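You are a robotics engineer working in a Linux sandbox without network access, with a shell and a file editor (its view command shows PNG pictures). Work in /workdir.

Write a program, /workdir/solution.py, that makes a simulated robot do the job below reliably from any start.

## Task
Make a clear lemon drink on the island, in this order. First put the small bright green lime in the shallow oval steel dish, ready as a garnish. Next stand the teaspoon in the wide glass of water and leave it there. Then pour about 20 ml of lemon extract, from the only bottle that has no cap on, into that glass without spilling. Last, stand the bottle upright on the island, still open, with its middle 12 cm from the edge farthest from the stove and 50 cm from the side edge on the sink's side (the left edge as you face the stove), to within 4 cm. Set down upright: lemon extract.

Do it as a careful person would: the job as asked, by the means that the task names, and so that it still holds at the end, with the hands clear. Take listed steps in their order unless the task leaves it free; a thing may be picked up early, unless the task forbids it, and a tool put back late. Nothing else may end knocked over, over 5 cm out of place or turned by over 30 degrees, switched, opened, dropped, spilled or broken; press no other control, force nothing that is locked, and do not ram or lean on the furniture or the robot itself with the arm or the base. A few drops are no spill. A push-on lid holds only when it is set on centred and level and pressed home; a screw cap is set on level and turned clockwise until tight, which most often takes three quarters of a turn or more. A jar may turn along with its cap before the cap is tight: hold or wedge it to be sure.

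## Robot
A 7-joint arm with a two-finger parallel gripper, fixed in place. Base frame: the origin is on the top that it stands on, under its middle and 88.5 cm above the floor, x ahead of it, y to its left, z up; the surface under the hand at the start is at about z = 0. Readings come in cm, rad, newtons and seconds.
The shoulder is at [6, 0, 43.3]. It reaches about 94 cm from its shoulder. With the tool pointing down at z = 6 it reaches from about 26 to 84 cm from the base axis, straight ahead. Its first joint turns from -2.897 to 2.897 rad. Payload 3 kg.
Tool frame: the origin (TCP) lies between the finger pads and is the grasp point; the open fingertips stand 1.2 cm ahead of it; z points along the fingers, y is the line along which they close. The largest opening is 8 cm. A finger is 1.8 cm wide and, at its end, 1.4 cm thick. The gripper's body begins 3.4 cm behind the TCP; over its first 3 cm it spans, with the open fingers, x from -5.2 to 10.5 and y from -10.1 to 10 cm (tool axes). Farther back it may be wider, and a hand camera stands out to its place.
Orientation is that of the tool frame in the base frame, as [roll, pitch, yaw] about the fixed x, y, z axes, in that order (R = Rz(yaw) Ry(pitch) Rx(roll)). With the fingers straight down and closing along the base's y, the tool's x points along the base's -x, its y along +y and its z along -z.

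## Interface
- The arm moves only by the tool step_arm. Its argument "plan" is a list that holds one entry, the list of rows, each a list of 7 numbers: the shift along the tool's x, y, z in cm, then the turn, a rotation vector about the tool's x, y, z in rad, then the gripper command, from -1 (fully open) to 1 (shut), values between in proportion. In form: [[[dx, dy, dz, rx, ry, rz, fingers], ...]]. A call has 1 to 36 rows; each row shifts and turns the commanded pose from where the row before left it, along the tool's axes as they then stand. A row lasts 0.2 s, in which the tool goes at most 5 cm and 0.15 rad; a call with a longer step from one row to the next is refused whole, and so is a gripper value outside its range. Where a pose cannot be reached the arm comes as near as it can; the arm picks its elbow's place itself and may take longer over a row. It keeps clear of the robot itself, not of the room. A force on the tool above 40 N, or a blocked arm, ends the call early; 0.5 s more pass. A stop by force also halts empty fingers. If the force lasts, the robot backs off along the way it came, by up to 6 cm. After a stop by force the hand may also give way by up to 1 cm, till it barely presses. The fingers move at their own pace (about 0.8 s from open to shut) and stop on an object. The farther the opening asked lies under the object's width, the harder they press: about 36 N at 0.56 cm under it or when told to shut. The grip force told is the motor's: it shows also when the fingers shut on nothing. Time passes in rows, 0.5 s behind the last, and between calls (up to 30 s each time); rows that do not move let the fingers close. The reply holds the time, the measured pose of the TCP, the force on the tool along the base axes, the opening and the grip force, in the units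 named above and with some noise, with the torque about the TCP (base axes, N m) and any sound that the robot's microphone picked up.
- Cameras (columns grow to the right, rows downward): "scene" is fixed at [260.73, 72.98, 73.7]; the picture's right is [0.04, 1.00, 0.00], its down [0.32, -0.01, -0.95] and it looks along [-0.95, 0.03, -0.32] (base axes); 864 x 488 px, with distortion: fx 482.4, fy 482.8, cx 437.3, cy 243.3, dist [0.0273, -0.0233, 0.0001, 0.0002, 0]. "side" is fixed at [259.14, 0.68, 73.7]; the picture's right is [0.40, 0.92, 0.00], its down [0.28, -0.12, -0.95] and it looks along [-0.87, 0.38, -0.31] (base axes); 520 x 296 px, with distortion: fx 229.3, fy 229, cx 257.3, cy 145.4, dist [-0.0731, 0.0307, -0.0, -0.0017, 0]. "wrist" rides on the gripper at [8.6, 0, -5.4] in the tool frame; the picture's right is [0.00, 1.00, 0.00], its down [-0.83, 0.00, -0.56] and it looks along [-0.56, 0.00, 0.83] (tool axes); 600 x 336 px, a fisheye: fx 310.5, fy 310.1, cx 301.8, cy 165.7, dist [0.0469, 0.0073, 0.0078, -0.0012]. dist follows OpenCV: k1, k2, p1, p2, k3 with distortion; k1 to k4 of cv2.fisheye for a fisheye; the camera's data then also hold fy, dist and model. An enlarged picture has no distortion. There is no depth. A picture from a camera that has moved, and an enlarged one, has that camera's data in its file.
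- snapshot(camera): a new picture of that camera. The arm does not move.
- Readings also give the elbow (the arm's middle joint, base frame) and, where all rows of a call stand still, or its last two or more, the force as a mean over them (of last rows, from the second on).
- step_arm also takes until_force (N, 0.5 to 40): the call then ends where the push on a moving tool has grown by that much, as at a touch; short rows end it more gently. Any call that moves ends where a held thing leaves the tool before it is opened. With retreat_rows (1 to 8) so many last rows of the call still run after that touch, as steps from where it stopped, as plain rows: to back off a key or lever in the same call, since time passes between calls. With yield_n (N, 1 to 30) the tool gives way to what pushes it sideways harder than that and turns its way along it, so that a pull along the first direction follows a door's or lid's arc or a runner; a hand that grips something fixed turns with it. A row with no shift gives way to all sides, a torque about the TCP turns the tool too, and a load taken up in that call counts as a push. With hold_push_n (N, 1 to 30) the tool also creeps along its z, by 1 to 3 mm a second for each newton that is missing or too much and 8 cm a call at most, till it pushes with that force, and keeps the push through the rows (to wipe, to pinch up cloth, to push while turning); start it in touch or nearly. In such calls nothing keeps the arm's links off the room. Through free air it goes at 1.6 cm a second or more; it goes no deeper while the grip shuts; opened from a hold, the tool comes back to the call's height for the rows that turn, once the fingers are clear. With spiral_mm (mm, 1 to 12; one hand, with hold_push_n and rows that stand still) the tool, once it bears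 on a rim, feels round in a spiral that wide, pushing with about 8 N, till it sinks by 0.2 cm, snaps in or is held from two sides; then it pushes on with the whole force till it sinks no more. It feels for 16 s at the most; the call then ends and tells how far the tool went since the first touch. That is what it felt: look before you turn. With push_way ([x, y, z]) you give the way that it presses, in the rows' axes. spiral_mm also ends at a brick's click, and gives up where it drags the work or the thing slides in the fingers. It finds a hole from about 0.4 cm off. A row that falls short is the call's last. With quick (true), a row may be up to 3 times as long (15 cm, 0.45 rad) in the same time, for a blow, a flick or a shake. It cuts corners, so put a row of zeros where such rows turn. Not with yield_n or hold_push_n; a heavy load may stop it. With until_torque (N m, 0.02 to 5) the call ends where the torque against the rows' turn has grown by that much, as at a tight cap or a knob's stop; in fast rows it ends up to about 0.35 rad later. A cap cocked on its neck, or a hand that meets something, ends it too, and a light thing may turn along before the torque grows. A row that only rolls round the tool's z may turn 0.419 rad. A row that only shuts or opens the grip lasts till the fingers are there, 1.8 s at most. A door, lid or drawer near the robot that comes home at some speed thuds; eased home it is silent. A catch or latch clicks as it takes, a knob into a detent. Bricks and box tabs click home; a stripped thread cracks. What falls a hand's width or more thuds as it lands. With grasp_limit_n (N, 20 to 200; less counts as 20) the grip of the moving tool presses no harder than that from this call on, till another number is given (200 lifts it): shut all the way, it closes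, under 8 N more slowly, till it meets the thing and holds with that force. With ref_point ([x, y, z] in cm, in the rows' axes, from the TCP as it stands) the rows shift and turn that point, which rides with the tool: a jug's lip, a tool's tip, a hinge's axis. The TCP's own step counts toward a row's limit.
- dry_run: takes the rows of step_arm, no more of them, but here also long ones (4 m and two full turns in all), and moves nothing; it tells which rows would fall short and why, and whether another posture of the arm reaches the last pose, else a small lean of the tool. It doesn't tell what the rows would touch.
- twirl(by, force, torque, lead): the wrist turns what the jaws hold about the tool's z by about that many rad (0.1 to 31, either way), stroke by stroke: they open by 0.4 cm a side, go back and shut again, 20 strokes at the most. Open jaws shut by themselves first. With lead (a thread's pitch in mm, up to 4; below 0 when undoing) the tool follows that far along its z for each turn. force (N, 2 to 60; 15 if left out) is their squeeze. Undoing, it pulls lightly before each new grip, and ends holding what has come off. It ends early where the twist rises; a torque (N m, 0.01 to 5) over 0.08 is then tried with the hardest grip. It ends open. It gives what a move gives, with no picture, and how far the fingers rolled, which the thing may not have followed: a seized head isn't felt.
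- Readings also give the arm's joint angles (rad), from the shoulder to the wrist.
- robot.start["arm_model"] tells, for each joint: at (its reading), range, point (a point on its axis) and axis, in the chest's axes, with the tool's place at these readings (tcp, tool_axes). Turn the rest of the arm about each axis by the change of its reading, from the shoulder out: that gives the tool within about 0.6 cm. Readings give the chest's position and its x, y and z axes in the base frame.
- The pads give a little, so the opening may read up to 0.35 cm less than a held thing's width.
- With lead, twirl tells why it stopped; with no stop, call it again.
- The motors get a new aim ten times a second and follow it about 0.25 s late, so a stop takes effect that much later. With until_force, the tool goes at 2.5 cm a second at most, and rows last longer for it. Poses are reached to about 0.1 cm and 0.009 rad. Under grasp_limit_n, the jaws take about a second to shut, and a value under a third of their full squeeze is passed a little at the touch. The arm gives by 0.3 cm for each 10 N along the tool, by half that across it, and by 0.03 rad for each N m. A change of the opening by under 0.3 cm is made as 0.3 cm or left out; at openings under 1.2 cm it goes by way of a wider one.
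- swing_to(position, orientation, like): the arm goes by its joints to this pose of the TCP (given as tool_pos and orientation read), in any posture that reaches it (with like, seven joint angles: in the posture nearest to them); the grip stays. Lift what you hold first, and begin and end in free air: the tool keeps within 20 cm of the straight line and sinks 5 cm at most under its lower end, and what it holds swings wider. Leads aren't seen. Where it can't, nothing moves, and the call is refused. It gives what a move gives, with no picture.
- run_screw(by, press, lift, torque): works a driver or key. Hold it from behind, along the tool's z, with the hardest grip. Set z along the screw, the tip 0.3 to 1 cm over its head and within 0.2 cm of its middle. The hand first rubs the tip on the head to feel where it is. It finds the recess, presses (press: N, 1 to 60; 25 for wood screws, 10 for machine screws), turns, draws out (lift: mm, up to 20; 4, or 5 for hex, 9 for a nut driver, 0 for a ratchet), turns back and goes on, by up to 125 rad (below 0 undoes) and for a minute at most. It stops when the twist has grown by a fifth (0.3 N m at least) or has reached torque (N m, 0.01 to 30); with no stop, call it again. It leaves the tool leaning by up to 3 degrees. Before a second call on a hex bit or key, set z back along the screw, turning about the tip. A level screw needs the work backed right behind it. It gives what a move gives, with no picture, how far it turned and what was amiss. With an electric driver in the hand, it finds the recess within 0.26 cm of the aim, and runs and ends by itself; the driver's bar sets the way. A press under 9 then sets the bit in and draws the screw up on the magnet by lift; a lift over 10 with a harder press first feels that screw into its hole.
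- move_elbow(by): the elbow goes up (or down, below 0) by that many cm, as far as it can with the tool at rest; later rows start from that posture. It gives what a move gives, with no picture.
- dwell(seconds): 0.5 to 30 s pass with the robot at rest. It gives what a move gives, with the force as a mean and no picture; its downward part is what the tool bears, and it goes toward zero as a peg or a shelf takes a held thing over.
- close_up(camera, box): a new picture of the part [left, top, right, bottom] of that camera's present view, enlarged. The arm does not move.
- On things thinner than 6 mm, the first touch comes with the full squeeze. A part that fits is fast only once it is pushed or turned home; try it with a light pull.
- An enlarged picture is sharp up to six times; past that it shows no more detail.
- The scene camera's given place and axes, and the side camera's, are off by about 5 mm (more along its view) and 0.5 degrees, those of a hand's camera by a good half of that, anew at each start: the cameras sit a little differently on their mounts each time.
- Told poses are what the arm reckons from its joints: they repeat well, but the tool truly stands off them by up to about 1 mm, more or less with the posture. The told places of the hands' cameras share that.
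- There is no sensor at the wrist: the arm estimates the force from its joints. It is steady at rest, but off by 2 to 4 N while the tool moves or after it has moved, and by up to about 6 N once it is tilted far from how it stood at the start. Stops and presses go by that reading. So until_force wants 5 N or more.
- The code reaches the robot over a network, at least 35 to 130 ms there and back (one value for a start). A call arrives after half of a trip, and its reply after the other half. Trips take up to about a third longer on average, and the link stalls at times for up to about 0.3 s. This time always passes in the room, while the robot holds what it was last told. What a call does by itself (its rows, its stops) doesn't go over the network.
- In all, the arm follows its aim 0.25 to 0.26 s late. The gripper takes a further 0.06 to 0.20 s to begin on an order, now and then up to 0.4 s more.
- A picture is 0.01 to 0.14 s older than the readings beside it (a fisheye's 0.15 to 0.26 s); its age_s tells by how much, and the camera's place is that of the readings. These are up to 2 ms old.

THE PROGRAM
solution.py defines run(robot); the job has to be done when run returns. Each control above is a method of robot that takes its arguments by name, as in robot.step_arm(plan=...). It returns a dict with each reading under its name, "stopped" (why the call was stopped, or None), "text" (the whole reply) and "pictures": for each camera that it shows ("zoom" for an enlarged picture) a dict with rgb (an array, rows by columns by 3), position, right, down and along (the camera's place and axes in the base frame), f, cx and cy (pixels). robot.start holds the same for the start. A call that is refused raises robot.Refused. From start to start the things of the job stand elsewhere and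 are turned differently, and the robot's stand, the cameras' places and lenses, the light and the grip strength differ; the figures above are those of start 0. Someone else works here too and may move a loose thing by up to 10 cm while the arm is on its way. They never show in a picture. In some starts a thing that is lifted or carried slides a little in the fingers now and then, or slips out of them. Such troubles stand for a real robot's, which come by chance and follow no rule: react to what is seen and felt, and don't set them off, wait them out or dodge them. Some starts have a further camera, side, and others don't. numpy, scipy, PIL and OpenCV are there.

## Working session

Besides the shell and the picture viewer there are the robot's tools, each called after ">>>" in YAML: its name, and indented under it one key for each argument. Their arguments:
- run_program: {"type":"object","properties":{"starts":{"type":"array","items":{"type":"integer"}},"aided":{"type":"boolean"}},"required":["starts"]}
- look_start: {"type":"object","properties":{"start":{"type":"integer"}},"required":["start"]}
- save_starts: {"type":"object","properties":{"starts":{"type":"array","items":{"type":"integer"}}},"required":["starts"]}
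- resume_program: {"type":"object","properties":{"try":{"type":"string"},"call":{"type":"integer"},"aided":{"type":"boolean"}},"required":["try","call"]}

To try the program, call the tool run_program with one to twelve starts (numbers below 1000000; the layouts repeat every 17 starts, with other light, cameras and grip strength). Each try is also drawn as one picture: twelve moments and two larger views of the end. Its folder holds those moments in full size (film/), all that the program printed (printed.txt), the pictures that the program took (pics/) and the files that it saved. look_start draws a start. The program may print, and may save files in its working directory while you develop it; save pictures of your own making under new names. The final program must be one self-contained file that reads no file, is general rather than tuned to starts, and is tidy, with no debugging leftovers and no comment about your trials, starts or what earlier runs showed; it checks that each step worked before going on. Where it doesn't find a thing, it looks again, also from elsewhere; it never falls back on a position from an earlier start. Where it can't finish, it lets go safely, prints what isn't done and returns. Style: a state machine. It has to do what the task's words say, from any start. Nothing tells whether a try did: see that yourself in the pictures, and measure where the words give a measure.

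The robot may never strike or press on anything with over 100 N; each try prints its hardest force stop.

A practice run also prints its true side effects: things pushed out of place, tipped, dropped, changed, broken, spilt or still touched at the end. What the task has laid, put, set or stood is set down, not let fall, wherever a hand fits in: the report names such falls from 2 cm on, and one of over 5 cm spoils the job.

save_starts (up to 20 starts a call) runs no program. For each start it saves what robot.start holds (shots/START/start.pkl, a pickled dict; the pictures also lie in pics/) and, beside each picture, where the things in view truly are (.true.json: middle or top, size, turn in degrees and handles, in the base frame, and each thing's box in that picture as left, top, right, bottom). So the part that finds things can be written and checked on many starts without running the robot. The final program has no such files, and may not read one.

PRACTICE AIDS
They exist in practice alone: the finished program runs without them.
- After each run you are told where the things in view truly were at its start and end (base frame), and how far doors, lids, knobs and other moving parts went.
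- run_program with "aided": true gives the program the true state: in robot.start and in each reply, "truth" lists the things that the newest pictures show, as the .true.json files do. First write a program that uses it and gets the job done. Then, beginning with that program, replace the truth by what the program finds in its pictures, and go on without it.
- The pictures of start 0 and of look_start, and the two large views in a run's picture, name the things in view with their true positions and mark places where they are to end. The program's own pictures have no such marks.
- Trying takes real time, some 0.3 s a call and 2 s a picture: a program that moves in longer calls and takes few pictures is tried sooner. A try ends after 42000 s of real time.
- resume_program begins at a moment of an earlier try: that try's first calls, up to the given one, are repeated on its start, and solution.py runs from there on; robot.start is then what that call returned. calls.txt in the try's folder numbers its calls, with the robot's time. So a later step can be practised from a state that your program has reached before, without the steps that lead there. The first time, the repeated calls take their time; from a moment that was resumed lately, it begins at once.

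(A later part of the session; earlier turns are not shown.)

```bash
cd /workdir && cat src/c_see.py
```

```text
# ---------------------------------------------------------------- seeing

def project(cam, points):
    """Pixels of base-frame points in a fisheye or an enlarged (pinhole) picture."""
    d = np.asarray(points, float) - cam["position"]
    x, y, z = d @ cam["right"], d @ cam["down"], d @ cam["along"]
    if cam.get("model") == "fisheye":
        r = np.hypot(x, y) + 1e-9
        t = np.arctan2(r, z)
        k, t2 = cam["dist"], np.minimum(t * t, 2.0)
        scale = t * (1 + t2 * (k[0] + t2 * (k[1] + t2 * (k[2] + t2 * k[3])))) / r
    else:
        scale = 1 / np.maximum(z, 1e-3)
    return np.stack([cam["cx"] + cam["f"] * x * scale,
                     cam["cy"] + cam.get("fy", cam["f"]) * y * scale], -1)


def pixel_rays(cam):
    """Base-frame direction of every pixel of a fisheye picture."""
    height, width = cam["rgb"].shape[:2]
    x, y = np.meshgrid((np.arange(width) - cam["cx"]) / cam["f"],
                       (np.arange(height) - cam["cy"]) / cam["fy"])
    r = np.hypot(x, y) + 1e-9
    t = np.linspace(0, 1.4, 200)
    k = cam["dist"]
    t = np.interp(r, t * (1 + k[0] * t**2 + k[1] * t**4 + k[2] * t**6 + k[3] * t**8), t)
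    side = np.sin(t) / r
    return (np.stack([x * side, y * side, np.cos(t)], -1)
            @ np.array([cam["right"], cam["down"], cam["along"]]))


def lookup(image, pixels):
    """Bilinear samples of an image; zero outside it."""
    flat = np.asarray(pixels, np.float32).reshape(-1, 2)
    padded = np.pad(flat, ((0, -len(flat) % 1024), (0, 0))).reshape(-1, 1024, 2)
    values = cv2.remap(image, padded, None, cv2.INTER_LINEAR)
    return values.reshape(-1)[:len(flat)].reshape(np.shape(pixels)[:-1])


def blur(image, sigma):
    return cv2.GaussianBlur(np.asarray(image, np.float32), (0, 0), sigma)


def ramp(values, low, high):
    return np.clip((values - low) / (high - low), 0, 1).astype(np.float32)


class Grid:
    """A regular raster over a rectangle of the base frame; rows run along y."""

    def __init__(self, low, high, cell):
        self.low, self.cell = np.array(low, float), cell
        self.x, self.y = np.meshgrid(np.arange(low[0], high[0], cell),
                                     np.arange(low[1], high[1], cell))
        self.free = np.ones(self.x.shape, bool)

    @classmethod
    def around(cls, centre, half, cell):
        return cls(np.array(centre[:2]) - half, np.array(centre[:2]) + half, cell)

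    def at(self, z):
        return np.stack([self.x, self.y, np.full_like(self.x, z)], -1)

    def near(self, xy, radius):
        return np.hypot(self.x - xy[0], self.y - xy[1]) < radius

    def kernel_axes(self, half):
        n = int(half / self.cell) + 1
        return np.meshgrid(np.arange(-n, n + 1) * self.cell, np.arange(-n, n + 1) * self.cell)

    def peak(self, score):
        i = np.unravel_index(np.argmax(np.where(self.free, score, -1)), score.shape)
        return np.array([self.x[i], self.y[i]]), float(score[i])


class Island:
    """The corner between the edge farthest from the stove and the edge on the sink's side."""

    def __init__(self, corner, turn):
        self.corner = np.array(corner, float)
        self.axes = np.array([[math.cos(turn), math.sin(turn)], [-math.sin(turn), math.cos(turn)]])

    def place(self, from_side, from_far):
        return self.corner + np.array([from_side, from_far]) @ self.axes

    def inset(self, points):
        """How far points lie inside the two edges."""
        return ((np.asarray(points)[..., :2] - self.corner) @ self.axes.T).min(-1)


class View:
    """A wrist picture, with maps of what in it differs from the bare wooden top."""

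    def __init__(self, cam, hidden):
        self.cam = cam
        self.edges = None
        logs = np.log(blur(cam["rgb"], 0.7) + 4)
        self.light = logs[..., 1].copy()
        self.red = logs[..., 0] - logs[..., 1]
        self.yellow = logs[..., 1] - logs[..., 2]
        self.clear = np.ones(self.light.shape, np.float32)
        for points in hidden:
            outline = cv2.convexHull(np.round(project(cam, points)).astype(np.int32))
            cv2.fillConvexPoly(self.clear, outline, 0)
        self.clear = cv2.erode(self.clear, np.ones((9, 9), np.uint8), borderValue=0)

    def compare_with_wood(self, island):
        rays = pixel_rays(self.cam)
        origin = self.cam["position"]
        reach = origin[2] / np.maximum(-rays[..., 2], 1e-3)
        inset = island.inset(origin + rays * reach[..., None])
        on_top = (self.clear > 0) & (inset > 0.7) & (reach < 90)
        wood = on_top & (self.red > 0) & (self.yellow > 0.12) & (self.yellow < 0.6)
        if wood.sum() < 500:
            wood = self.clear > 0
        wood &= self.light >= np.percentile(self.light[wood], 45)
        self.wood_light = np.median(self.light[wood])
        self.redder = self.red - np.median(self.red[wood])
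        self.yellower = self.yellow - np.median(self.yellow[wood])
        self.tint = np.hypot((blur(self.redder, 0.8) - 0.25 * blur(self.yellower, 0.8)) / 0.05,
                             blur(self.yellower, 0.8) / 0.15)
        wood = on_top & (self.tint < 0.8)
        wood &= self.light > np.percentile(self.light[self.clear > 0], 90) - 0.75
        spread = 2.0 * self.cam["f"] / origin[2]
        for slack in (0.03, 0.06, 0.09, None):
            level = sum(weight * blur(self.light * wood, spread * k) for k, weight in ((1, 1), (3, 0.02)))
            level /= sum(weight * blur(wood, spread * k) for k, weight in ((1, 1), (3, 0.02))) + 1e-6
            if slack:
                wood = on_top & (self.tint < 0.8) & (self.light > level - slack) & (level > 1)
        level = np.where(level > 1, level, self.wood_light)
        unlike_wood = ramp(np.abs(level - self.light), 0.1, 0.3)
        unlike_floor = ramp(self.light - level, -0.75, -0.55)
        unlike = np.minimum(np.where(inset > -0.8, unlike_wood, 1), np.where(inset < 0.8, unlike_floor, 1))
        self.stuff = np.maximum(unlike, ramp(self.tint, 0.8, 1.6) * (inset > 0) + ramp(self.tint, 1.4, 2.2) * (inset <= 0))
        self.board = ramp(self.redder, 0.03, 0.08) * ramp(self.redder, 0.6, 0.45) * ramp(self.yellower, 0.25, 0.15)
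        self.green = ramp(-self.redder, 0.14, 0.24) * ramp(self.yellower, 0.15, 0.35)
        self.grey = ramp(-self.yellower, 0.07, 0.17) * ramp(-self.redder, -0.02, 0.03)
        return self

    def read(self, name, points):
        return lookup(getattr(self, name), project(self.cam, points))


def blend(views, name, points):
    """Mean of a map over the views that show the points; less where only one of several does."""
    total = weight = 0
    for view in views:
        pixels = project(view.cam, points)
        seen = lookup(view.clear, pixels)
        total = total + seen * lookup(getattr(view, name), pixels)
        weight = weight + seen
    return (total / np.maximum(weight, min(2, len(views)))).astype(np.float32)


def correlate(image, kernel):
    return cv2.filter2D(np.asarray(image, np.float32), -1, np.asarray(kernel, np.float32),
                        borderType=cv2.BORDER_CONSTANT)


def contrast_kernel(inside, outside):
    return inside / inside.sum() - outside / outside.sum()


def match_turned(grid, image, kernel_at, half, angles):
    """Best place, turn and score of a template that is drawn along its own x axis."""
    x, y = grid.kernel_axes(half)
    best = (None, 0.0, -np.inf)
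    for angle in angles:
        c, s = math.cos(angle), math.sin(angle)
        xy, score = grid.peak(correlate(image, kernel_at(c * x + s * y, c * y - s * x)))
        if score > best[2]:
            best = (xy, float(angle), score)
    return best


def find_island(views):
    """Fits the two edges where bright wood gives way to the floor."""
    def edge(points, inward):
        total = weight = 0
        for view in views:
            inner, outer = points + 0.35 * inward, points - 0.35 * inward
            beyond = points - 2.0 * inward
            seen = view.read("clear", inner) * view.read("clear", beyond) > 0.99
            drop = np.minimum(view.read("light", inner) - view.read("light", outer),
                              view.read("light", inner) - view.read("light", beyond))
            wooden = view.read("yellow", inner) > 0.12
            total = total + (np.clip(drop, 0, 0.8) * seen * wooden).sum(-1)
            weight = weight + seen.sum(-1)
        return total / (weight + 10)

    def line(offsets, along, run, inward):
        return offsets[:, None, None] * inward + along[None, :, None] * run

    best = (0, None)
    for turn in degrees(-4, 4.1, 0.5):
        run, inward = rotation([0, 0, turn]).T[:2]
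        offsets = np.arange(-100, -30, 0.2)
        scores = edge(line(offsets, np.arange(-5, 60, 1.0), run, inward), inward)
        if scores.max() > best[0]:
            best = (scores.max(), (turn, offsets[scores.argmax()]))
    if best[0] < 0.25:
        return None
    turn, far = best[1]
    run, inward = rotation([0, 0, turn]).T[:2]
    offsets = np.arange(-45, 0, 0.2)
    scores = edge(line(offsets, far + np.arange(2, 28, 0.5), inward, run), run)
    if scores.max() < 0.25:
        return None
    return Island((offsets[scores.argmax()] * run + far * inward)[:2], turn)


Sighting = namedtuple("Sighting", "xy angle score")


def lime_kernel(x, y):
    r = np.hypot(x / 2.8, y / 2.35)
    return contrast_kernel(ramp(r, 1.05, 0.9), 1.0 * ((r > 1.05) & (r < 1.5)))


def find_lime(views, grid):
    green = blend(views, "green", grid.at(LIME_HEIGHT / 2))
    return Sighting(*match_turned(grid, green, lime_kernel, 4.5, degrees(0, 180, 15)))


def dish_kernel(x, y):
    r = np.hypot(x / DISH_AXES[0], y / DISH_AXES[1])
    return contrast_kernel(1.0 * ((r < 1) & (r > 0.55)), 1.0 * ((r > 1.02) & (r < 1.3)))


def find_dish(views, grid):
    points = grid.at(DISH_HEIGHT - 0.3)
    steel = (blend(views, "grey", points) + blend(views, "stuff", points)) / 2
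    return Sighting(*match_turned(grid, steel, dish_kernel, 9, degrees(0, 180, 10)))


def spoon_kernel(x, y):
    bowl = (np.hypot((x - 4.8) / 2.25, y / 1.4) - 1) * 1.5
    handle = np.hypot(x - np.clip(x, -6.6, 3), y) - 0.35
    gap = np.minimum(bowl, handle)
    parts = [(ramp(bowl, 0.1, -0.1), (gap > 0.35) & (gap < 1.5) & (x > 2)),
             (ramp(handle, 0.1, -0.1) * (x < 2), (gap > 0.35) & (gap < 1.5) & (x <= 2))]
    return sum(contrast_kernel(inside, 1.0 * outside) for inside, outside in parts) / 2


def find_spoon(views, grid):
    """The angle points from the handle to the bowl."""
    stuff = blend(views, "stuff", grid.at(0.7))
    _, angle, _ = match_turned(grid, stuff, spoon_kernel, 9, degrees(0, 360, 5))
    return Sighting(*match_turned(grid, stuff, spoon_kernel, 9, angle + degrees(-4, 5, 1)))


def ring_evidence(view, grid, z, radius):
    """How well edges in the view follow a level circle round each cell, and how much of it shows."""
    points = grid.at(z)
    seen = cv2.erode(view.read("clear", points), np.ones((5, 5), np.uint8)) > 0.99
    energy = strength = 0
    for name, gain in (("light", 1.0), ("yellow", 1.5)):
        dy, dx = np.gradient(blur(view.read(name, points), 0.7) * gain, grid.cell)
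        energy = energy + (dx + 1j * dy) ** 2
        strength = strength + dx * dx + dy * dy
    energy = energy * seen / (strength + 0.3 ** 2)
    x, y = grid.kernel_axes(radius + 0.6)
    ring = np.exp(-0.5 * ((np.hypot(x, y) - radius) / 0.18) ** 2)
    ring /= ring.sum()
    double = 2 * np.arctan2(y, x)
    fit = correlate(energy.real, ring * np.cos(double)) + correlate(energy.imag, ring * np.sin(double))
    return fit, correlate(seen, ring)


def find_glass(views, grid, radius=GLASS_RADIUS, height=GLASS_HEIGHT):
    """A round rim with nothing coloured inside it."""
    fits, shown = zip(*(ring_evidence(view, grid, height - 0.1, radius - 0.12) for view in views))
    score = sum(fits) / np.maximum(sum(shown), 0.7 if len(views) == 1 else 1.5)
    disc = np.hypot(*grid.kernel_axes(radius)) < radius - 0.4
    hue = correlate(ramp(blend(views, "tint", grid.at(height)), 1.5, 2.5), disc / disc.sum())
    xy, score = grid.peak(score * (1 - hue))
    return Sighting(xy, 0.0, score)


def edge_evidence(view, curves):
    """How well edges in the view run along curves (..., points, 3), and how much of them shows."""
    if view.edges is None:
        energy = strength = 0
        for image in (view.light, 1.5 * view.yellow):
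            dy, dx = np.gradient(blur(image, 1.2))
            energy = energy + (dx + 1j * dy) ** 2
            strength = strength + dx * dx + dy * dy
        energy = energy / (strength + 0.018 ** 2)
        view.edges = [blur(part, 1.0) for part in (energy.real, energy.imag)]
    pixels = project(view.cam, curves)
    along = np.gradient(pixels, axis=-2)
    double = 2 * np.arctan2(along[..., 1], along[..., 0])
    seen = lookup(view.clear, pixels)
    fit = -lookup(view.edges[0], pixels) * np.cos(double) - lookup(view.edges[1], pixels) * np.sin(double)
    return (fit * seen).mean(-1), seen.mean(-1)


def bottle_evidence(view, places):
    """How well an upright bottle at each place (..., 3) fits the edges in a view, and how much of it shows."""
    away = places - view.cam["position"]
    distance = np.linalg.norm(away[..., :2], axis=-1, keepdims=True)
    toward = np.arctan2(-away[..., 1], -away[..., 0])[..., None]

    def curve(radius, z, angle):
        radius, z, angle = np.broadcast_arrays(radius, z, toward + angle)
        return places[..., None, :] + np.stack([radius * np.cos(angle), radius * np.sin(angle), z], -1)

    flank = np.arccos(np.minimum(BOTTLE_RADIUS / np.maximum(distance, 1e-3), 1))
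    aslant = min(1.0, float(distance.mean()) / 10)
    parts = [(weight * aslant, curve(radius, heights, side * flank)) for side in (-1, 1) for weight, radius, heights in (
        (1.0, BOTTLE_RADIUS - 0.05, np.linspace(0.6, BOTTLE_SHOULDER, 12)),
        (0.3, NECK_RADIUS - 0.08, np.linspace(NECK_START, BOTTLE_HEIGHT, 4)))]
    parts += [(0.4, curve(BOTTLE_RADIUS, z, np.linspace(-1.1, 1.1, 9))) for z in (0.3, *LABEL)]
    parts.append((0.5, curve(NECK_RADIUS - 0.1, BOTTLE_HEIGHT, degrees(0, 360, 30))))
    return sum(weight * np.array(edge_evidence(view, points)) for weight, points in parts) / sum(w for w, _ in parts)


def find_bottle_outline(views, xy, half=3.0):
    """The best fit of a bottle's outline near xy."""
    for half, cell in ((half, 0.25), (0.3, 0.06)):
        grid = Grid.around(xy, half, cell)
        fit, shown = sum(bottle_evidence(view, grid.at(0.0)) for view in views)
        xy, score = grid.peak(fit / np.maximum(shown, 0.7 if len(views) == 1 else 2.0))
    return Sighting(xy, 0.0, score)


def find_bottle(views, grid):
    """Of all that has a bottle's outline, the one whose top is as see-through as it is without a cap."""
    x, y = grid.kernel_axes(4.0)
    r = np.hypot(x, y)
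    body = np.mean([blend(views, "stuff", grid.at(z)) for z in (1.5, 3.0, 4.5)], 0)
    blobs = correlate(body, contrast_kernel(ramp(r, 2.45, 2.25), 1.0 * ((r > 2.7) & (r < 3.9))))
    found = []
    for _ in range(14):
        xy, _ = grid.peak(blobs)
        blobs[grid.near(xy, 4.0)] = -1
        seen = find_bottle_outline(views, xy, 2.0)
        top = circle(seen.xy, [0.4, 0.9], BOTTLE_HEIGHT, degrees(0, 360, 45))
        cap = ramp(blend(views, "tint", top), 1.0, 2.0).mean()
        cap = max(cap, ramp(blend(views, "tint", top * [1, 1, 0.15]), 1.6, 2.6).mean())
        found.append((seen._replace(score=seen.score * (1 - cap)), cap, seen.score))
    find_bottle.found = found
    return max((f[0] for f in found), key=lambda seen: seen.score)


def handle_line(xy, angle, lean, along):
    """Points of a spoon that leans on the glass's rim towards the angle, counted from the rim."""
    rest = point(xy, GLASS_HEIGHT) + (GLASS_RADIUS - 0.4) * bearing(angle)
    return rest + np.asarray(along)[:, None] * (math.sin(lean) * bearing(angle) + math.cos(lean) * UP)


def find_standing_spoon(views, xy):
    """The handle that sticks out of the glass; the angle is the way it leans."""
    best = Sighting(xy, 0.0, -np.inf)
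    for angle, lean in itertools.product(degrees(0, 360, 2), degrees(22, 40, 4)):
        line = handle_line(xy, angle, lean, np.linspace(0.6, 3.2, 10))
        aside = 0.95 * bearing(angle + math.pi / 2)
        on, left, right = blend(views, "stuff", np.array([line, line + aside, line - aside]))
        score = float(np.mean(on - (left + right) / 2))
        if score > best.score:
            best = Sighting(xy, angle, score)
    return best


def water_radius(z):
    return 3.0 + 0.07 * z


Reading = namedtuple("Reading", "rim level")


def read_glass(view, xy):
    """From close above: fits the rim, then the water's edge below it. None if either is unclear."""
    angles = degrees(0, 360, 2)
    mark = blur(view.light + 2 * view.red + view.yellow, 1.0)
    rim_height = GLASS_HEIGHT - 0.11

    def shown(middle, radius, z):
        return angles[view.read("clear", circle(middle, [radius - 0.3, radius + 0.3], z, angles)).min(0) > 0.99]

    def rim_score(middle):
        radii = GLASS_RADIUS - 0.115 + np.array([-0.19, -0.07, 0, 0.07, 0.19])
        band = lookup(mark, project(view.cam, circle(middle, radii, middle[2], arc)))
        return np.tanh(((band[0] + band[4]) / 2 - band[1:4].mean(0)) / 0.5).mean()

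    rim = point(xy, rim_height)
    arc = shown(rim, GLASS_RADIUS, rim_height)
    if len(arc) < 25:
        return None
    shifts = np.arange(-0.8, 0.81, 0.1)
    rim = max((rim + [dx, dy, 0] for dx in shifts for dy in shifts), key=rim_score)
    fit = minimize(lambda middle: -rim_score(middle), rim, method="Nelder-Mead",
                   options={"initial_simplex": rim + 0.12 * np.eye(4, 3, -1), "xatol": 0.003, "fatol": 1e-4})
    rim = fit.x
    levels = np.arange(3.5, 8.3, 0.01)
    arc = shown(rim, water_radius(6.3), 6.3)
    if -fit.fun < 0.15 or len(arc) < 25:
        return None
    inner, outer = (lookup(mark, project(view.cam, circle(rim, water_radius(levels) + side,
                                                          levels + rim[2] - rim_height, arc)))
                    for side in (-0.05, 0.05))
    edge = np.clip(outer - inner, -0.2, 0.5).mean(1)
    if edge.max() < 0.12:
        return None
    weights = np.maximum(edge - 0.8 * edge.max(), 0) * (np.abs(levels - levels[edge.argmax()]) < 0.2)
    return Reading(rim, float(np.average(levels, weights=weights)))


def height_map(views, grid, known):
    """Tops of the other things on the island, from their outlines. Known ones are left out."""
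    masks = []
    for view in views:
        mask = view.clear.copy()
        for x, y, radius, top in known:
            shell = circle((x, y), radius + 0.5, [0.0, top], degrees(0, 360, 30)).reshape(-1, 3)
            if ((shell - view.cam["position"]) @ view.cam["along"]).min() > 0:
                cv2.fillConvexPoly(mask, cv2.convexHull(np.round(project(view.cam, shell)).astype(np.int32)), 0)
        masks.append(mask)
    heights = np.zeros(grid.x.shape, np.float32)
    for z in np.arange(0.75, TALLEST, 0.5):
        least, count = np.ones_like(heights), 0
        for view, mask in zip(views, masks):
            pixels = project(view.cam, grid.at(z))
            seen = lookup(mask, pixels) > 0.99
            solid = lookup(view.stuff, pixels) * (1 - (z > 3.0) * lookup(view.board, pixels))
            least = np.where(seen, np.minimum(least, solid), least)
            count = count + seen
        layer = np.uint8(blur(least * (count >= 2), 0.7) > 0.5)
        heights[cv2.morphologyEx(layer, cv2.MORPH_OPEN, np.ones((3, 3), np.uint8)) > 0] = z + 0.25
    return heights
```

```bash
cd /workdir && cat src/e_job.py
```

```text
# ---------------------------------------------------------------- the moves

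HOVER = 27.0
LIME_GRIP_HEIGHT = 2.9
SPOON_GRIP_AT, SPOON_OPENING = -3.6, 3.6
BOTTLE_GRIP_HEIGHT, BOTTLE_GRIP_BACK = 4.2, 0.4
POUR_READY, POUR_LIMIT = math.radians(56), math.radians(106)


def lime_grip(lime, turn, pitch):
    """Three poses, as for each grip: high above with the thing in view, close by, and the grip."""
    R, grip = tool_frame(lime.angle + turn, pitch), point(lime.xy, LIME_GRIP_HEIGHT)
    near = grip - 6.0 * R[:, 2] + 2.0 * UP
    return [Leg(point(near, HOVER), R), Leg(near, R), Leg(grip, R)]


def spoon_grip(spoon, pitch):
    """The lower corners of the fingertips come down to the top on both sides of the handle."""
    R = tool_frame(spoon.angle, pitch)
    grip = point(spoon.xy, 0.1) + SPOON_GRIP_AT * bearing(spoon.angle) - R @ [-0.9, 0, 1.2]
    return [Leg(point(grip, HOVER), R), Leg(grip + 7.0 * UP, R), Leg(grip, R)]


def bottle_grip(bottle, heading, pitch, back):
    R = tool_frame(heading, pitch)
    grip = point(bottle.xy, BOTTLE_GRIP_HEIGHT) - BOTTLE_GRIP_BACK * bearing(heading)
    return [Leg(point(grip, HOVER) - 14.0 * bearing(heading), R), Leg(grip - back * R[:, 2], R), Leg(grip, R)]


def spoon_in_glass(glass, load, lean_to, lean, roll):
    """The pose in which the held spoon leans in the glass, its tip just over the floor."""
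    *tip, radius = BALLS["spoon"][-1]
    R = rotation((lean_to + math.pi) * UP) @ rotation([0, math.pi / 2 - lean, 0]) @ rotation([roll, 0, 0])
    return load.put(tip, point(glass.xy, GLASS_FLOOR + radius + 0.25) - 1.0 * bearing(lean_to), R)


def pour_pose(xy, load, heading, towards, tilt):
    """The pose in which the held bottle is tilted towards the glass at xy, its lip low over it."""
    tilts = np.radians([0, 30, 56, 70, 85])
    place = (point(xy, np.interp(tilt, tilts, [17.5, 15.8, 13.2, 12.0, 11.1]))
             - np.interp(tilt, tilts, [8.0, 4.0, 1.0, 1.0, 1.0]) * bearing(towards))
    lip = BOTTLE_HEIGHT * UP + NECK_RADIUS * bearing(towards - heading)
    return load.put(lip, place, rotation(tilt * bearing(towards + math.pi / 2)) @ rotation(heading * UP))


def pour_ways():
    """Costs, headings of the hand and directions of the tilt."""
    return [(0.05 * abs(abs(aside) - 46), heading, heading + math.radians(aside))
            for heading in degrees(0, 360, 15) for aside in (-70, -58, -46, -34, 34, 46, 58, 70)]


def pour_legs(xy, load, heading, towards):
    return [pour_pose(xy, load, heading, towards, tilt) for tilt in np.radians([0, 30, 56, 70, 85, 98])]


def carries(start, end, heights, shoulder):
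    """Costs and legs of ways from pose to pose: up, across at some height, and down.

    A hand that has to turn far may also do so close to the robot, facing it.
    """
    turn = wrap(heading_of(end.R) - heading_of(start.R))
    outward = [math.atan2(*(p - shoulder)[1::-1]) for p in (start.p, (start.p + end.p) / 2, end.p)]
    ways = []
    for height, twist in itertools.product(heights, (turn, turn - math.copysign(2 * math.pi, turn))):
        if abs(twist) > 5.2:
            continue
        cost = 0.12 * (height - heights[0]) + 0.35 * abs(twist)
        up = Leg(point(start.p, max(start.p[2], height)), start.R)
        over = Leg(point(end.p, max(end.p[2], height)), end.R, twist)
        ways.append((cost, [up, over, end]))
        for azimuth in outward:
            part = (azimuth + math.pi - heading_of(start.R)) % math.copysign(2 * math.pi, twist)
            if abs(twist) > 1.2 and abs(part) < abs(twist):
                via = Leg(point(shoulder + 41.0 * bearing(azimuth), (up.p[2] + over.p[2]) / 2),
                          rotation(part * UP) @ start.R, part)
                ways.append((cost + 0.6, [up, via, over._replace(twist=twist - part), end]))
    return ways


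# ---------------------------------------------------------------- the job

FINDERS = {"lime": (find_lime, 0.45), "dish": (find_dish, 0.35), "spoon": (find_spoon, 0.4),
           "glass": (find_glass, 0.14), "bottle": (find_bottle, 0.2)}
CARRY_HEIGHTS = {None: (20,), "lime": (7, 12, 19), "spoon": (7, 12, 18), "bottle": (8.5, 13, 21)}
STEPS = ("put the lime in the dish", "stand the spoon in the glass",
         "pour the extract", "stand the bottle in its place")


class Job:
    """The state machine. Each state is a method that gives the name of the next one."""

    MOST_VISITS = 7

    def __init__(self, robot):
        self.robot = robot
        self.arm = Arm(robot)
        self.world = World()
        self.planner = Planner(self.arm, self.world)
        self.island = None
        self.done = set()
        self.first_level = None
        self.visits = Counter()

    def run(self):
        state = "survey"
        while state != "finished":
            self.visits[state] += 1
            if self.visits[state] > self.MOST_VISITS:
                self.give_up()
                break
            try:
                state = getattr(self, state)()
            except (Trouble, self.robot.Refused) as trouble:
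                print(f"{state}: {trouble}")
                state = self.recover(state)
        for number, step in enumerate(STEPS):
            if number not in self.done:
                print("not done:", step)

    def next_step(self):
        for number, state in enumerate(("pick_lime", "pick_spoon", "pick_bottle", "pick_bottle")):
            if number not in self.done:
                return state
        return "finished"

    # Looking

    def look(self):
        return self.arm.look().compare_with_wood(self.island)

    def swing_to(self, leg):
        """Brings the empty hand to a pose high over the island."""
        self.rise()
        self.arm.swing(leg, self.arm.kinematics.natural(leg.p[None], leg.R[None])[0])

    def rise(self, height=HOVER):
        if self.arm.pose.p[2] < height - 1:
            self.arm.move([Leg(point(self.arm.pose.p, height), self.arm.pose.R)])

    def overlook(self, places):
        """Views from high above the places, as near to them as the arm gets at ease."""
        views = []
        for xy in places:
            R = tool_frame(math.pi, math.radians(70 if xy[0] < 40 else 82))
            p = point(xy, 45.0) - R @ CAMERA_PLACE
            out = p[:2] - 12 * R[:2, 2] - self.arm.kinematics.shoulder[:2]
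            p[:2] += out * (np.clip(np.linalg.norm(out), 32, 70) / np.linalg.norm(out) - 1)
            try:
                self.swing_to(Leg(p, R))
            except self.robot.Refused:
                continue
            views.append(self.arm.look())
        return views

    def sight(self, name):
        """Looks for a thing round its last place, notes it, and gives how far it lies from there."""
        view, last = self.look(), self.world.things[name]
        if name == "bottle":
            seen, least = find_bottle_outline([view], Grid.around(last.xy, 3.0, 0.12)), 0.3
        else:
            finder, least = FINDERS[name]
            seen = finder([view], Grid.around(last.xy, 21.0, 0.12))
        if seen.score < least or np.linalg.norm(seen.xy - last.xy) > 14:
            raise Trouble(f"the {name} does not show where it was")
        turned = wrap(seen.angle - last.angle) if name == "spoon" else wrap(2 * (seen.angle - last.angle)) / 2
        self.world.things[name] = seen._replace(angle=last.angle + turned)
        return np.linalg.norm(seen.xy - last.xy) + abs(turned) * (6.0 if name == "spoon" else 1.0)

    def inspect(self, name, headings=degrees(0, 360, 20)):
        """Brings the camera over a thing and sights it; tries other sides if it does not show."""
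        load, tried = self.arm.load, []
        target = point(self.world.things[name].xy, {"glass": 7.0, "bottle": 5.0}.get(name, 2.0))
        while True:
            options = []
            for heading, (cost, end) in ((h, pose) for h in headings for pose in self.look_poses(name, target, h)):
                cost += 0.03 * np.linalg.norm(end.p - self.arm.pose.p)
                cost += sum(8 * (abs(wrap(heading - h)) < 0.9) for h in tried)
                options += [Option(cost + extra, legs, heading) for extra, legs in self.carries(end)]
            plan = self.planner.choose(options, f"look at the {name}", target=load and load.name)
            self.arm.move(plan.legs, self.pace())
            tried.append(plan.detail)
            try:
                return self.sight(name)
            except Trouble:
                if len(tried) == 3 or self.arm.load is not load:
                    raise
                headings = degrees(0, 360, 20)

    def look_poses(self, name, target, heading):
        """Costs and poses from which the target shows beside what the hand holds."""
        load = self.arm.load
        if not load:
            frames = [tool_frame(heading, math.radians(pitch)) for pitch in ((30, 88) if name == "bottle" else (62, 78))]
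            return [(0.5 * k, Leg(aimed(R, target - 2.0 * R[:, 0], 32.0), R)) for k, R in enumerate(frames)]
        if load.name == "bottle":
            return [(0.1 * z, load.put(np.zeros(3), point(target, z) - back * bearing(heading), rotation(heading * UP)))
                    for z, back in ((7.0, 17.0), (11.0, 20.0), (17.0, 24.0))]
        frames = [tool_frame(heading, math.radians(pitch)) for pitch in (50, 65, 80)]
        shifts = [(0, -8.0, 0), (0, 8.0, 0)] if load.name == "spoon" else [(1.5, 0, 2.0)]
        return [(0.3 * k + 0.1 * far, Leg(aimed(R, target - R @ shift, far), R))
                for k, R in enumerate(frames) for shift in shifts for far in (22.0, 28.0)]

    def carries(self, end, heights=None):
        heights = heights or CARRY_HEIGHTS[self.arm.load and self.arm.load.name]
        return carries(self.arm.pose, end, heights, self.arm.kinematics.shoulder)

    def pace(self):
        return 0.55 if self.arm.load and self.arm.load.name == "bottle" else 0.9

    # Taking and letting go

    def approach(self, name, grip, ways, opening):
        """Brings the open hand close to a thing, planning anew whenever the thing has moved."""
        self.rise()
        self.arm.fingers(opening)
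        for _ in range(4):
            options = [Option(cost, grip(self.world.things[name], *way), way) for cost, *way in ways]
            for plan in self.planner.rank(options, target=name, swung=True)[:3]:
                try:
                    self.arm.swing(plan.legs[0], plan.posture)
                except self.robot.Refused:
                    continue
                if self.arm.reaches(plan.legs[1:]):
                    break
            else:
                raise Trouble(f"no clear way to take the {name}")
            if self.sight(name) < 1.2:
                self.arm.move(grip(self.world.things[name], *plan.detail)[1:2], 0.7)
                if self.sight(name) < 1.2:
                    return grip(self.world.things[name], *plan.detail)
                self.rise()
        raise Trouble(f"the {name} does not stay in its place")

    def shut(self, name, widths, force):
        """Grips the thing between the fingers, checks its width and lifts it off the top."""
        self.arm.fingers(0.0, grasp_limit_n=force)
        self.arm.wait(0.5)
        if not widths[0] < self.arm.opening < widths[1]:
            raise Trouble(f"the fingers did not shut on the {name}")
        load = Load.taken(name, self.arm.opening, self.arm.pose, self.world.things[name].xy)
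        self.arm.load = load._replace(p=load.p * [1, 0, 1])
        self.arm.move([Leg(self.arm.pose.p + 4.0 * UP, self.arm.pose.R)], 0.3)

    def lower(self, leg, margin):
        """Lowers the load until it stands; raises if it meets something too high."""
        self.arm.feel(Leg(leg.p - 0.8 * UP, leg.R), 7.0)
        if self.arm.pose.p[2] > leg.p[2] + margin:
            raise Trouble("something is in the way below")

    def release(self, opening, away):
        self.arm.load = None
        self.arm.fingers(opening)
        self.arm.move(away, 0.4)

    def stand(self, spots, what):
        """Sets the load down as it was taken, at the best of the spots (cost, xy)."""
        load, options = self.arm.load, []
        for (cost, xy), heading, back in itertools.product(spots, degrees(0, 360, 15), (4.5, 1.5)):
            end = load.put(np.zeros(3), point(xy, 0), rotation(heading * UP))
            clear = end.p - back * end.R[:, 2]
            away = [Leg(clear, end.R), Leg(point(clear, 20.0), end.R)]
            options += [Option(cost + extra + 0.6 * (back < 2), legs + away, xy) for extra, legs in self.carries(end)]
        plan = self.planner.choose(options, what, target=load.name, opening=FULL_OPENING)
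        self.arm.move(plan.legs[:-3], self.pace())
        self.lower(plan.legs[-3], SLIDE + 0.5)
        self.world.things[load.name] = self.world.things[load.name]._replace(xy=plan.detail)
        higher = self.arm.pose.p - plan.legs[-3].p
        self.release(FULL_OPENING, [Leg(leg.p + higher, leg.R) for leg in plan.legs[-2:]])

    def put_aside(self):
        """Sets the load down on a free spot at or near where it came from."""
        xy = self.world.things[self.arm.load.name].xy
        spots = [(0.3 * far, xy + far * bearing(angle)[:2]) for far in (6.0, 12.0) for angle in degrees(0, 360, 60)]
        self.stand([(cost, at) for cost, at in [(0.0, xy), *spots] if self.island.inset(at) > 3.0], "set it aside")

    # States

    def survey(self):
        """Finds the island's corner, the five things and what else stands in the way."""
        self.rise()
        self.arm.fingers(FULL_OPENING)
        shift = 4.0 * bearing(2.4 * self.visits["survey"])[:2] * (self.visits["survey"] > 1)
        views = self.overlook(np.array([(8, -38), (-14, -52), (-10, -66), (12, -64)]) + shift)
        self.island = self.island or find_island(views)
        if not self.island:
            raise Trouble("the island's corner does not show")
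        views += self.overlook([self.island.place(*spot) + shift for spot in (
            (40, 4), (60, 8), (76, 22), (74, 44), (56, 46), (54, 26), (36, 24), (36, 44))])
        for view in views:
            view.compare_with_wood(self.island)
        grid = Grid(self.island.corner, self.island.corner + [112, 62], 0.2)
        things = {}
        for name, (finder, least) in FINDERS.items():
            seen = finder(views, grid)
            if seen.score >= least:
                things[name] = seen
        if "glass" in things and ("spoon" not in things or 1 in self.done):
            handle = find_standing_spoon(views, things["glass"].xy)
            if handle.score > 0.25:
                things.pop("spoon", None)
                things["standing spoon"] = handle
        missing = [name for name in FINDERS if name not in things and "standing " + name not in things]
        if missing:
            raise Trouble("not found: " + ", ".join(missing))
        things["bottle"] = find_bottle_outline(views, Grid.around(things["bottle"].xy, 3.0, 0.12))
        self.world.things = things
        self.world.map(views, self.island)
        self.review()
        return self.next_step()

    def goal(self):
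        return self.island.place(GOAL_FROM_SIDE, GOAL_FROM_FAR)

    def review(self):
        """Ticks off the steps whose result shows in the latest sightings."""
        things = self.world.things
        off = rotation(-things["dish"].angle * UP) @ point(things["lime"].xy - things["dish"].xy, 0)
        results = {0: np.linalg.norm(off[:2] / DISH_AXES) < 0.6,
                   1: "standing spoon" in things,
                   3: 2 in self.done and np.linalg.norm(things["bottle"].xy - self.goal()) < GOAL_TOLERANCE - 0.5}
        self.done = (self.done & {2}) | {number for number, holds in results.items() if holds}

    def pick_lime(self):
        ways = [(0.03 * abs(off) + 0.03 * abs(80 - pitch), math.radians(off + half), math.radians(pitch))
                for off in (0, -15, 15, -30, 30, -50, 50, 90) for half in (0, 180) for pitch in (90, 75, 60, 45)]
        legs = self.approach("lime", lime_grip, ways, FULL_OPENING)
        if self.arm.feel(legs[2], 8.0) > 0.6:
            raise Trouble("the hand met something on its way to the lime")
        self.shut("lime", (3.8, 6.3), 25.0)
        return "place_lime"

    def place_lime(self):
        self.inspect("dish")
        dish, load = self.world.things["dish"], self.arm.load
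        options = []
        for heading, lean in itertools.product(degrees(0, 360, 15), (0, -12, 12, -24, -36)):
            end = load.put(BALLS["lime"][0, :3], point(dish.xy, LIME_HEIGHT / 2 + DISH_FLOOR),
                           rotation(heading * UP) @ rotation([0, math.radians(lean), 0]))
            cost = 0.04 * abs(lean) + 0.6 * abs(math.cos(heading - dish.angle))
            options += [Option(cost + extra, legs) for extra, legs in self.carries(end)]
        plan = self.planner.choose(options, "reach the dish", target="lime", receiver="dish", opening=6.5)
        self.arm.move(plan.legs[:-1], self.pace())
        self.lower(plan.legs[-1], 2.0)
        self.world.things["lime"] = self.world.things["lime"]._replace(xy=dish.xy)
        self.release(load.width + 1.8, [Leg(self.arm.pose.p + 7.0 * UP, self.arm.pose.R)])
        return "check_lime"

    def check_lime(self):
        self.arm.fingers(FULL_OPENING)
        self.inspect("dish")
        self.sight("lime")
        self.review()
        return self.next_step()

    def pick_spoon(self):
        ways = [(0.05 * abs(pitch - 58), math.radians(pitch)) for pitch in (46, 52, 58, 64, 70, 76)]
        _, near, grip = self.approach("spoon", spoon_grip, ways, SPOON_OPENING)
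        self.arm.move([near, Leg(grip.p + 1.0 * UP, grip.R)], 0.4)
        self.arm.feel(Leg(grip.p - 0.5 * UP, grip.R), 6.0)
        if self.arm.pose.p[2] > grip.p[2] + 0.45:
            raise Trouble("the hand met something on its way to the spoon")
        self.arm.move([Leg(self.arm.pose.p + 0.1 * UP, grip.R)], 0.2)
        self.shut("spoon", (0.2, 1.8), 40.0)
        return "place_spoon"

    def free_side(self):
        """The side of the glass where the spoon's handle is least in the way of the pour."""
        bottle, xy = self.world.things["bottle"], self.world.things["glass"].xy
        load = Load.taken("bottle", 2 * BOTTLE_RADIUS, bottle_grip(bottle, 0.0, math.radians(22), 0.0)[2], bottle.xy)
        options = [Option(cost, pour_legs(xy, load, *way), way) for cost, *way in pour_ways()]
        plans = Planner(Arm(self.robot), self.world).rank(options, target="bottle", opening=4.6, swung=True)
        if not plans:
            raise Trouble("no clear way to pour")
        heading, towards = plans[0].detail
        return towards + math.copysign(math.pi / 2, heading - towards)

    def place_spoon(self):
        self.inspect("glass")
        side = self.free_side()
        glass, load = self.world.things["glass"], self.arm.load
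        options = []
        for lean_to, lean, roll in itertools.product(side + degrees(-180, 180, 15), (20, 12), (0, -35, 35, -70, 70)):
            inside = spoon_in_glass(glass, load, lean_to, math.radians(lean), math.radians(roll))
            above = Leg(inside.p + (GLASS_HEIGHT + 1.2) * UP, inside.R)
            away = Leg(inside.p - 3.0 * inside.R[:, 2] + 2.0 * UP, inside.R)
            cost = 2.5 * abs(wrap(lean_to - side)) + 0.02 * abs(roll) + 0.1 * (20 - lean)
            options += [Option(cost + extra, [*legs, inside, away], lean_to)
                        for extra, legs in self.carries(above, (above.p[2],))]
        plan = self.planner.choose(options, "reach the glass", target="spoon", receiver="glass", opening=2.4)
        *carry, inside, away = plan.legs
        self.arm.move(carry, 0.7)
        if self.arm.feel(inside, 6.0) > 1.5:
            self.arm.move(carry[-1:], 0.4)
            raise Trouble("the spoon met something on its way into the glass")
        del self.world.things["spoon"]
        self.world.things["standing spoon"] = Sighting(glass.xy, plan.detail, 0.0)
        self.release(2.4, [away, Leg(point(away.p, 22.0), away.R)])
        return "check_spoon"

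    def check_spoon(self):
        self.arm.fingers(FULL_OPENING)
        self.inspect("glass")
        views = [self.look()]
        self.arm.move([Leg(self.arm.pose.p + 9.0 * self.arm.pose.R[:, 1], self.arm.pose.R)])
        handle = find_standing_spoon([*views, self.look()], self.world.things["glass"].xy)
        if handle.score < 0.25:
            raise Trouble("the spoon does not show in the glass")
        self.world.things["standing spoon"] = handle
        self.review()
        return self.next_step()

    def pick_bottle(self):
        ways = [(0.25 * abs(pitch - 21) + 0.3 * (7 - back), heading, math.radians(pitch), back)
                for heading in degrees(0, 360, 10) for pitch in (19, 23, 27) for back in (7.0, 5.0)]
        _, near, grip = self.approach("bottle", bottle_grip, ways, FULL_OPENING)
        self.arm.move([near], 0.4)
        if self.arm.feel(grip, 7.0) > 0.6:
            raise Trouble("the hand met something on its way to the bottle")
        self.shut("bottle", (4.2, 5.1), 200.0)
        return "place_bottle" if 2 in self.done else "pour"

    def level(self, xy):
        reading = read_glass(self.arm.look(0), xy)
        if not reading:
            raise Trouble("the water's level does not show")
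        return reading

    def plan_pour(self):
        options = []
        for cost, *way in pour_ways():
            upright, *tilted = pour_legs(self.world.things["glass"].xy, self.arm.load, *way)
            options += [Option(cost + extra, legs + tilted, way) for extra, legs in self.carries(upright)]
        return self.planner.choose(options, "pour", target="bottle", receiver="glass")

    def pour(self):
        self.inspect("glass", self.plan_pour().detail[0] + degrees(-30, 31, 15))
        plan, xy = self.plan_pour(), self.world.things["glass"].xy
        self.arm.move(plan.legs[:-5], self.pace())
        self.arm.move(plan.legs[-5:-3], 0.4)
        try:
            self.dose(xy, lambda tilt: pour_pose(xy, self.arm.load, *plan.detail, tilt))
        finally:
            self.arm.move([plan.legs[-4], plan.legs[-5], plan.legs[-6]], 0.4)
        self.done.add(2)
        return "place_bottle"

    def dose(self, xy, pose):
        self.arm.wait(1.5)
        first = self.level(xy).level
        tilt, poured = POUR_READY, 0.0
        while tilt < POUR_LIMIT:
            tilt += math.radians(3.0 if poured < 2 else max(0.4, (DOSE_ML - poured) / 7))
            self.arm.move([pose(tilt)], 0.1)
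            self.arm.wait(4.0)
            level = self.level(xy).level
            poured = math.pi * water_radius((level + first) / 2) ** 2 * (level - first)
            print(f"tilt {math.degrees(tilt):.1f} level {level:.3f} poured {poured:.1f}")
            if poured > DOSE_ML - 1.5:
                break
        self.arm.move([pose(tilt - math.radians(8)), pose(POUR_READY)], 0.3)
        for _ in range(2):
            self.arm.wait(2.0)
            print("settled", self.level(xy).level, first)

    def place_bottle(self):
        spots = [(far * far, self.goal() + far * bearing(angle)[:2])
                 for far in (1.3, 2.4) for angle in degrees(0, 360, 45)]
        self.stand([(0.0, self.goal()), *spots], "stand the bottle in its place")
        return "check_bottle"

    def check_bottle(self):
        self.inspect("bottle")
        self.review()
        return self.next_step()

    def recover(self, state):
        """After trouble: tries the state again while the load is held, else looks round anew."""
        if self.arm.load:
            return state if self.visits[state] < 3 and not state.startswith("pick") else "set_aside"
        return "clear_hand"

    def set_aside(self):
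        self.put_aside()
        return "survey"

    def clear_hand(self):
        p, R, _ = self.arm.pose
        if p[2] < HOVER - 1:
            self.release(max(self.arm.opening, SPOON_OPENING), [Leg(p - 2.0 * R[:, 2] + 0.5 * UP, R)])
        return "survey"

    def give_up(self):
        """Leaves the hand empty and clear."""
        try:
            if self.arm.load:
                self.put_aside()
            self.rise()
        except (Trouble, self.robot.Refused) as trouble:
            print(f"giving up: {trouble}")


def run(robot):
    Job(robot).run()
```

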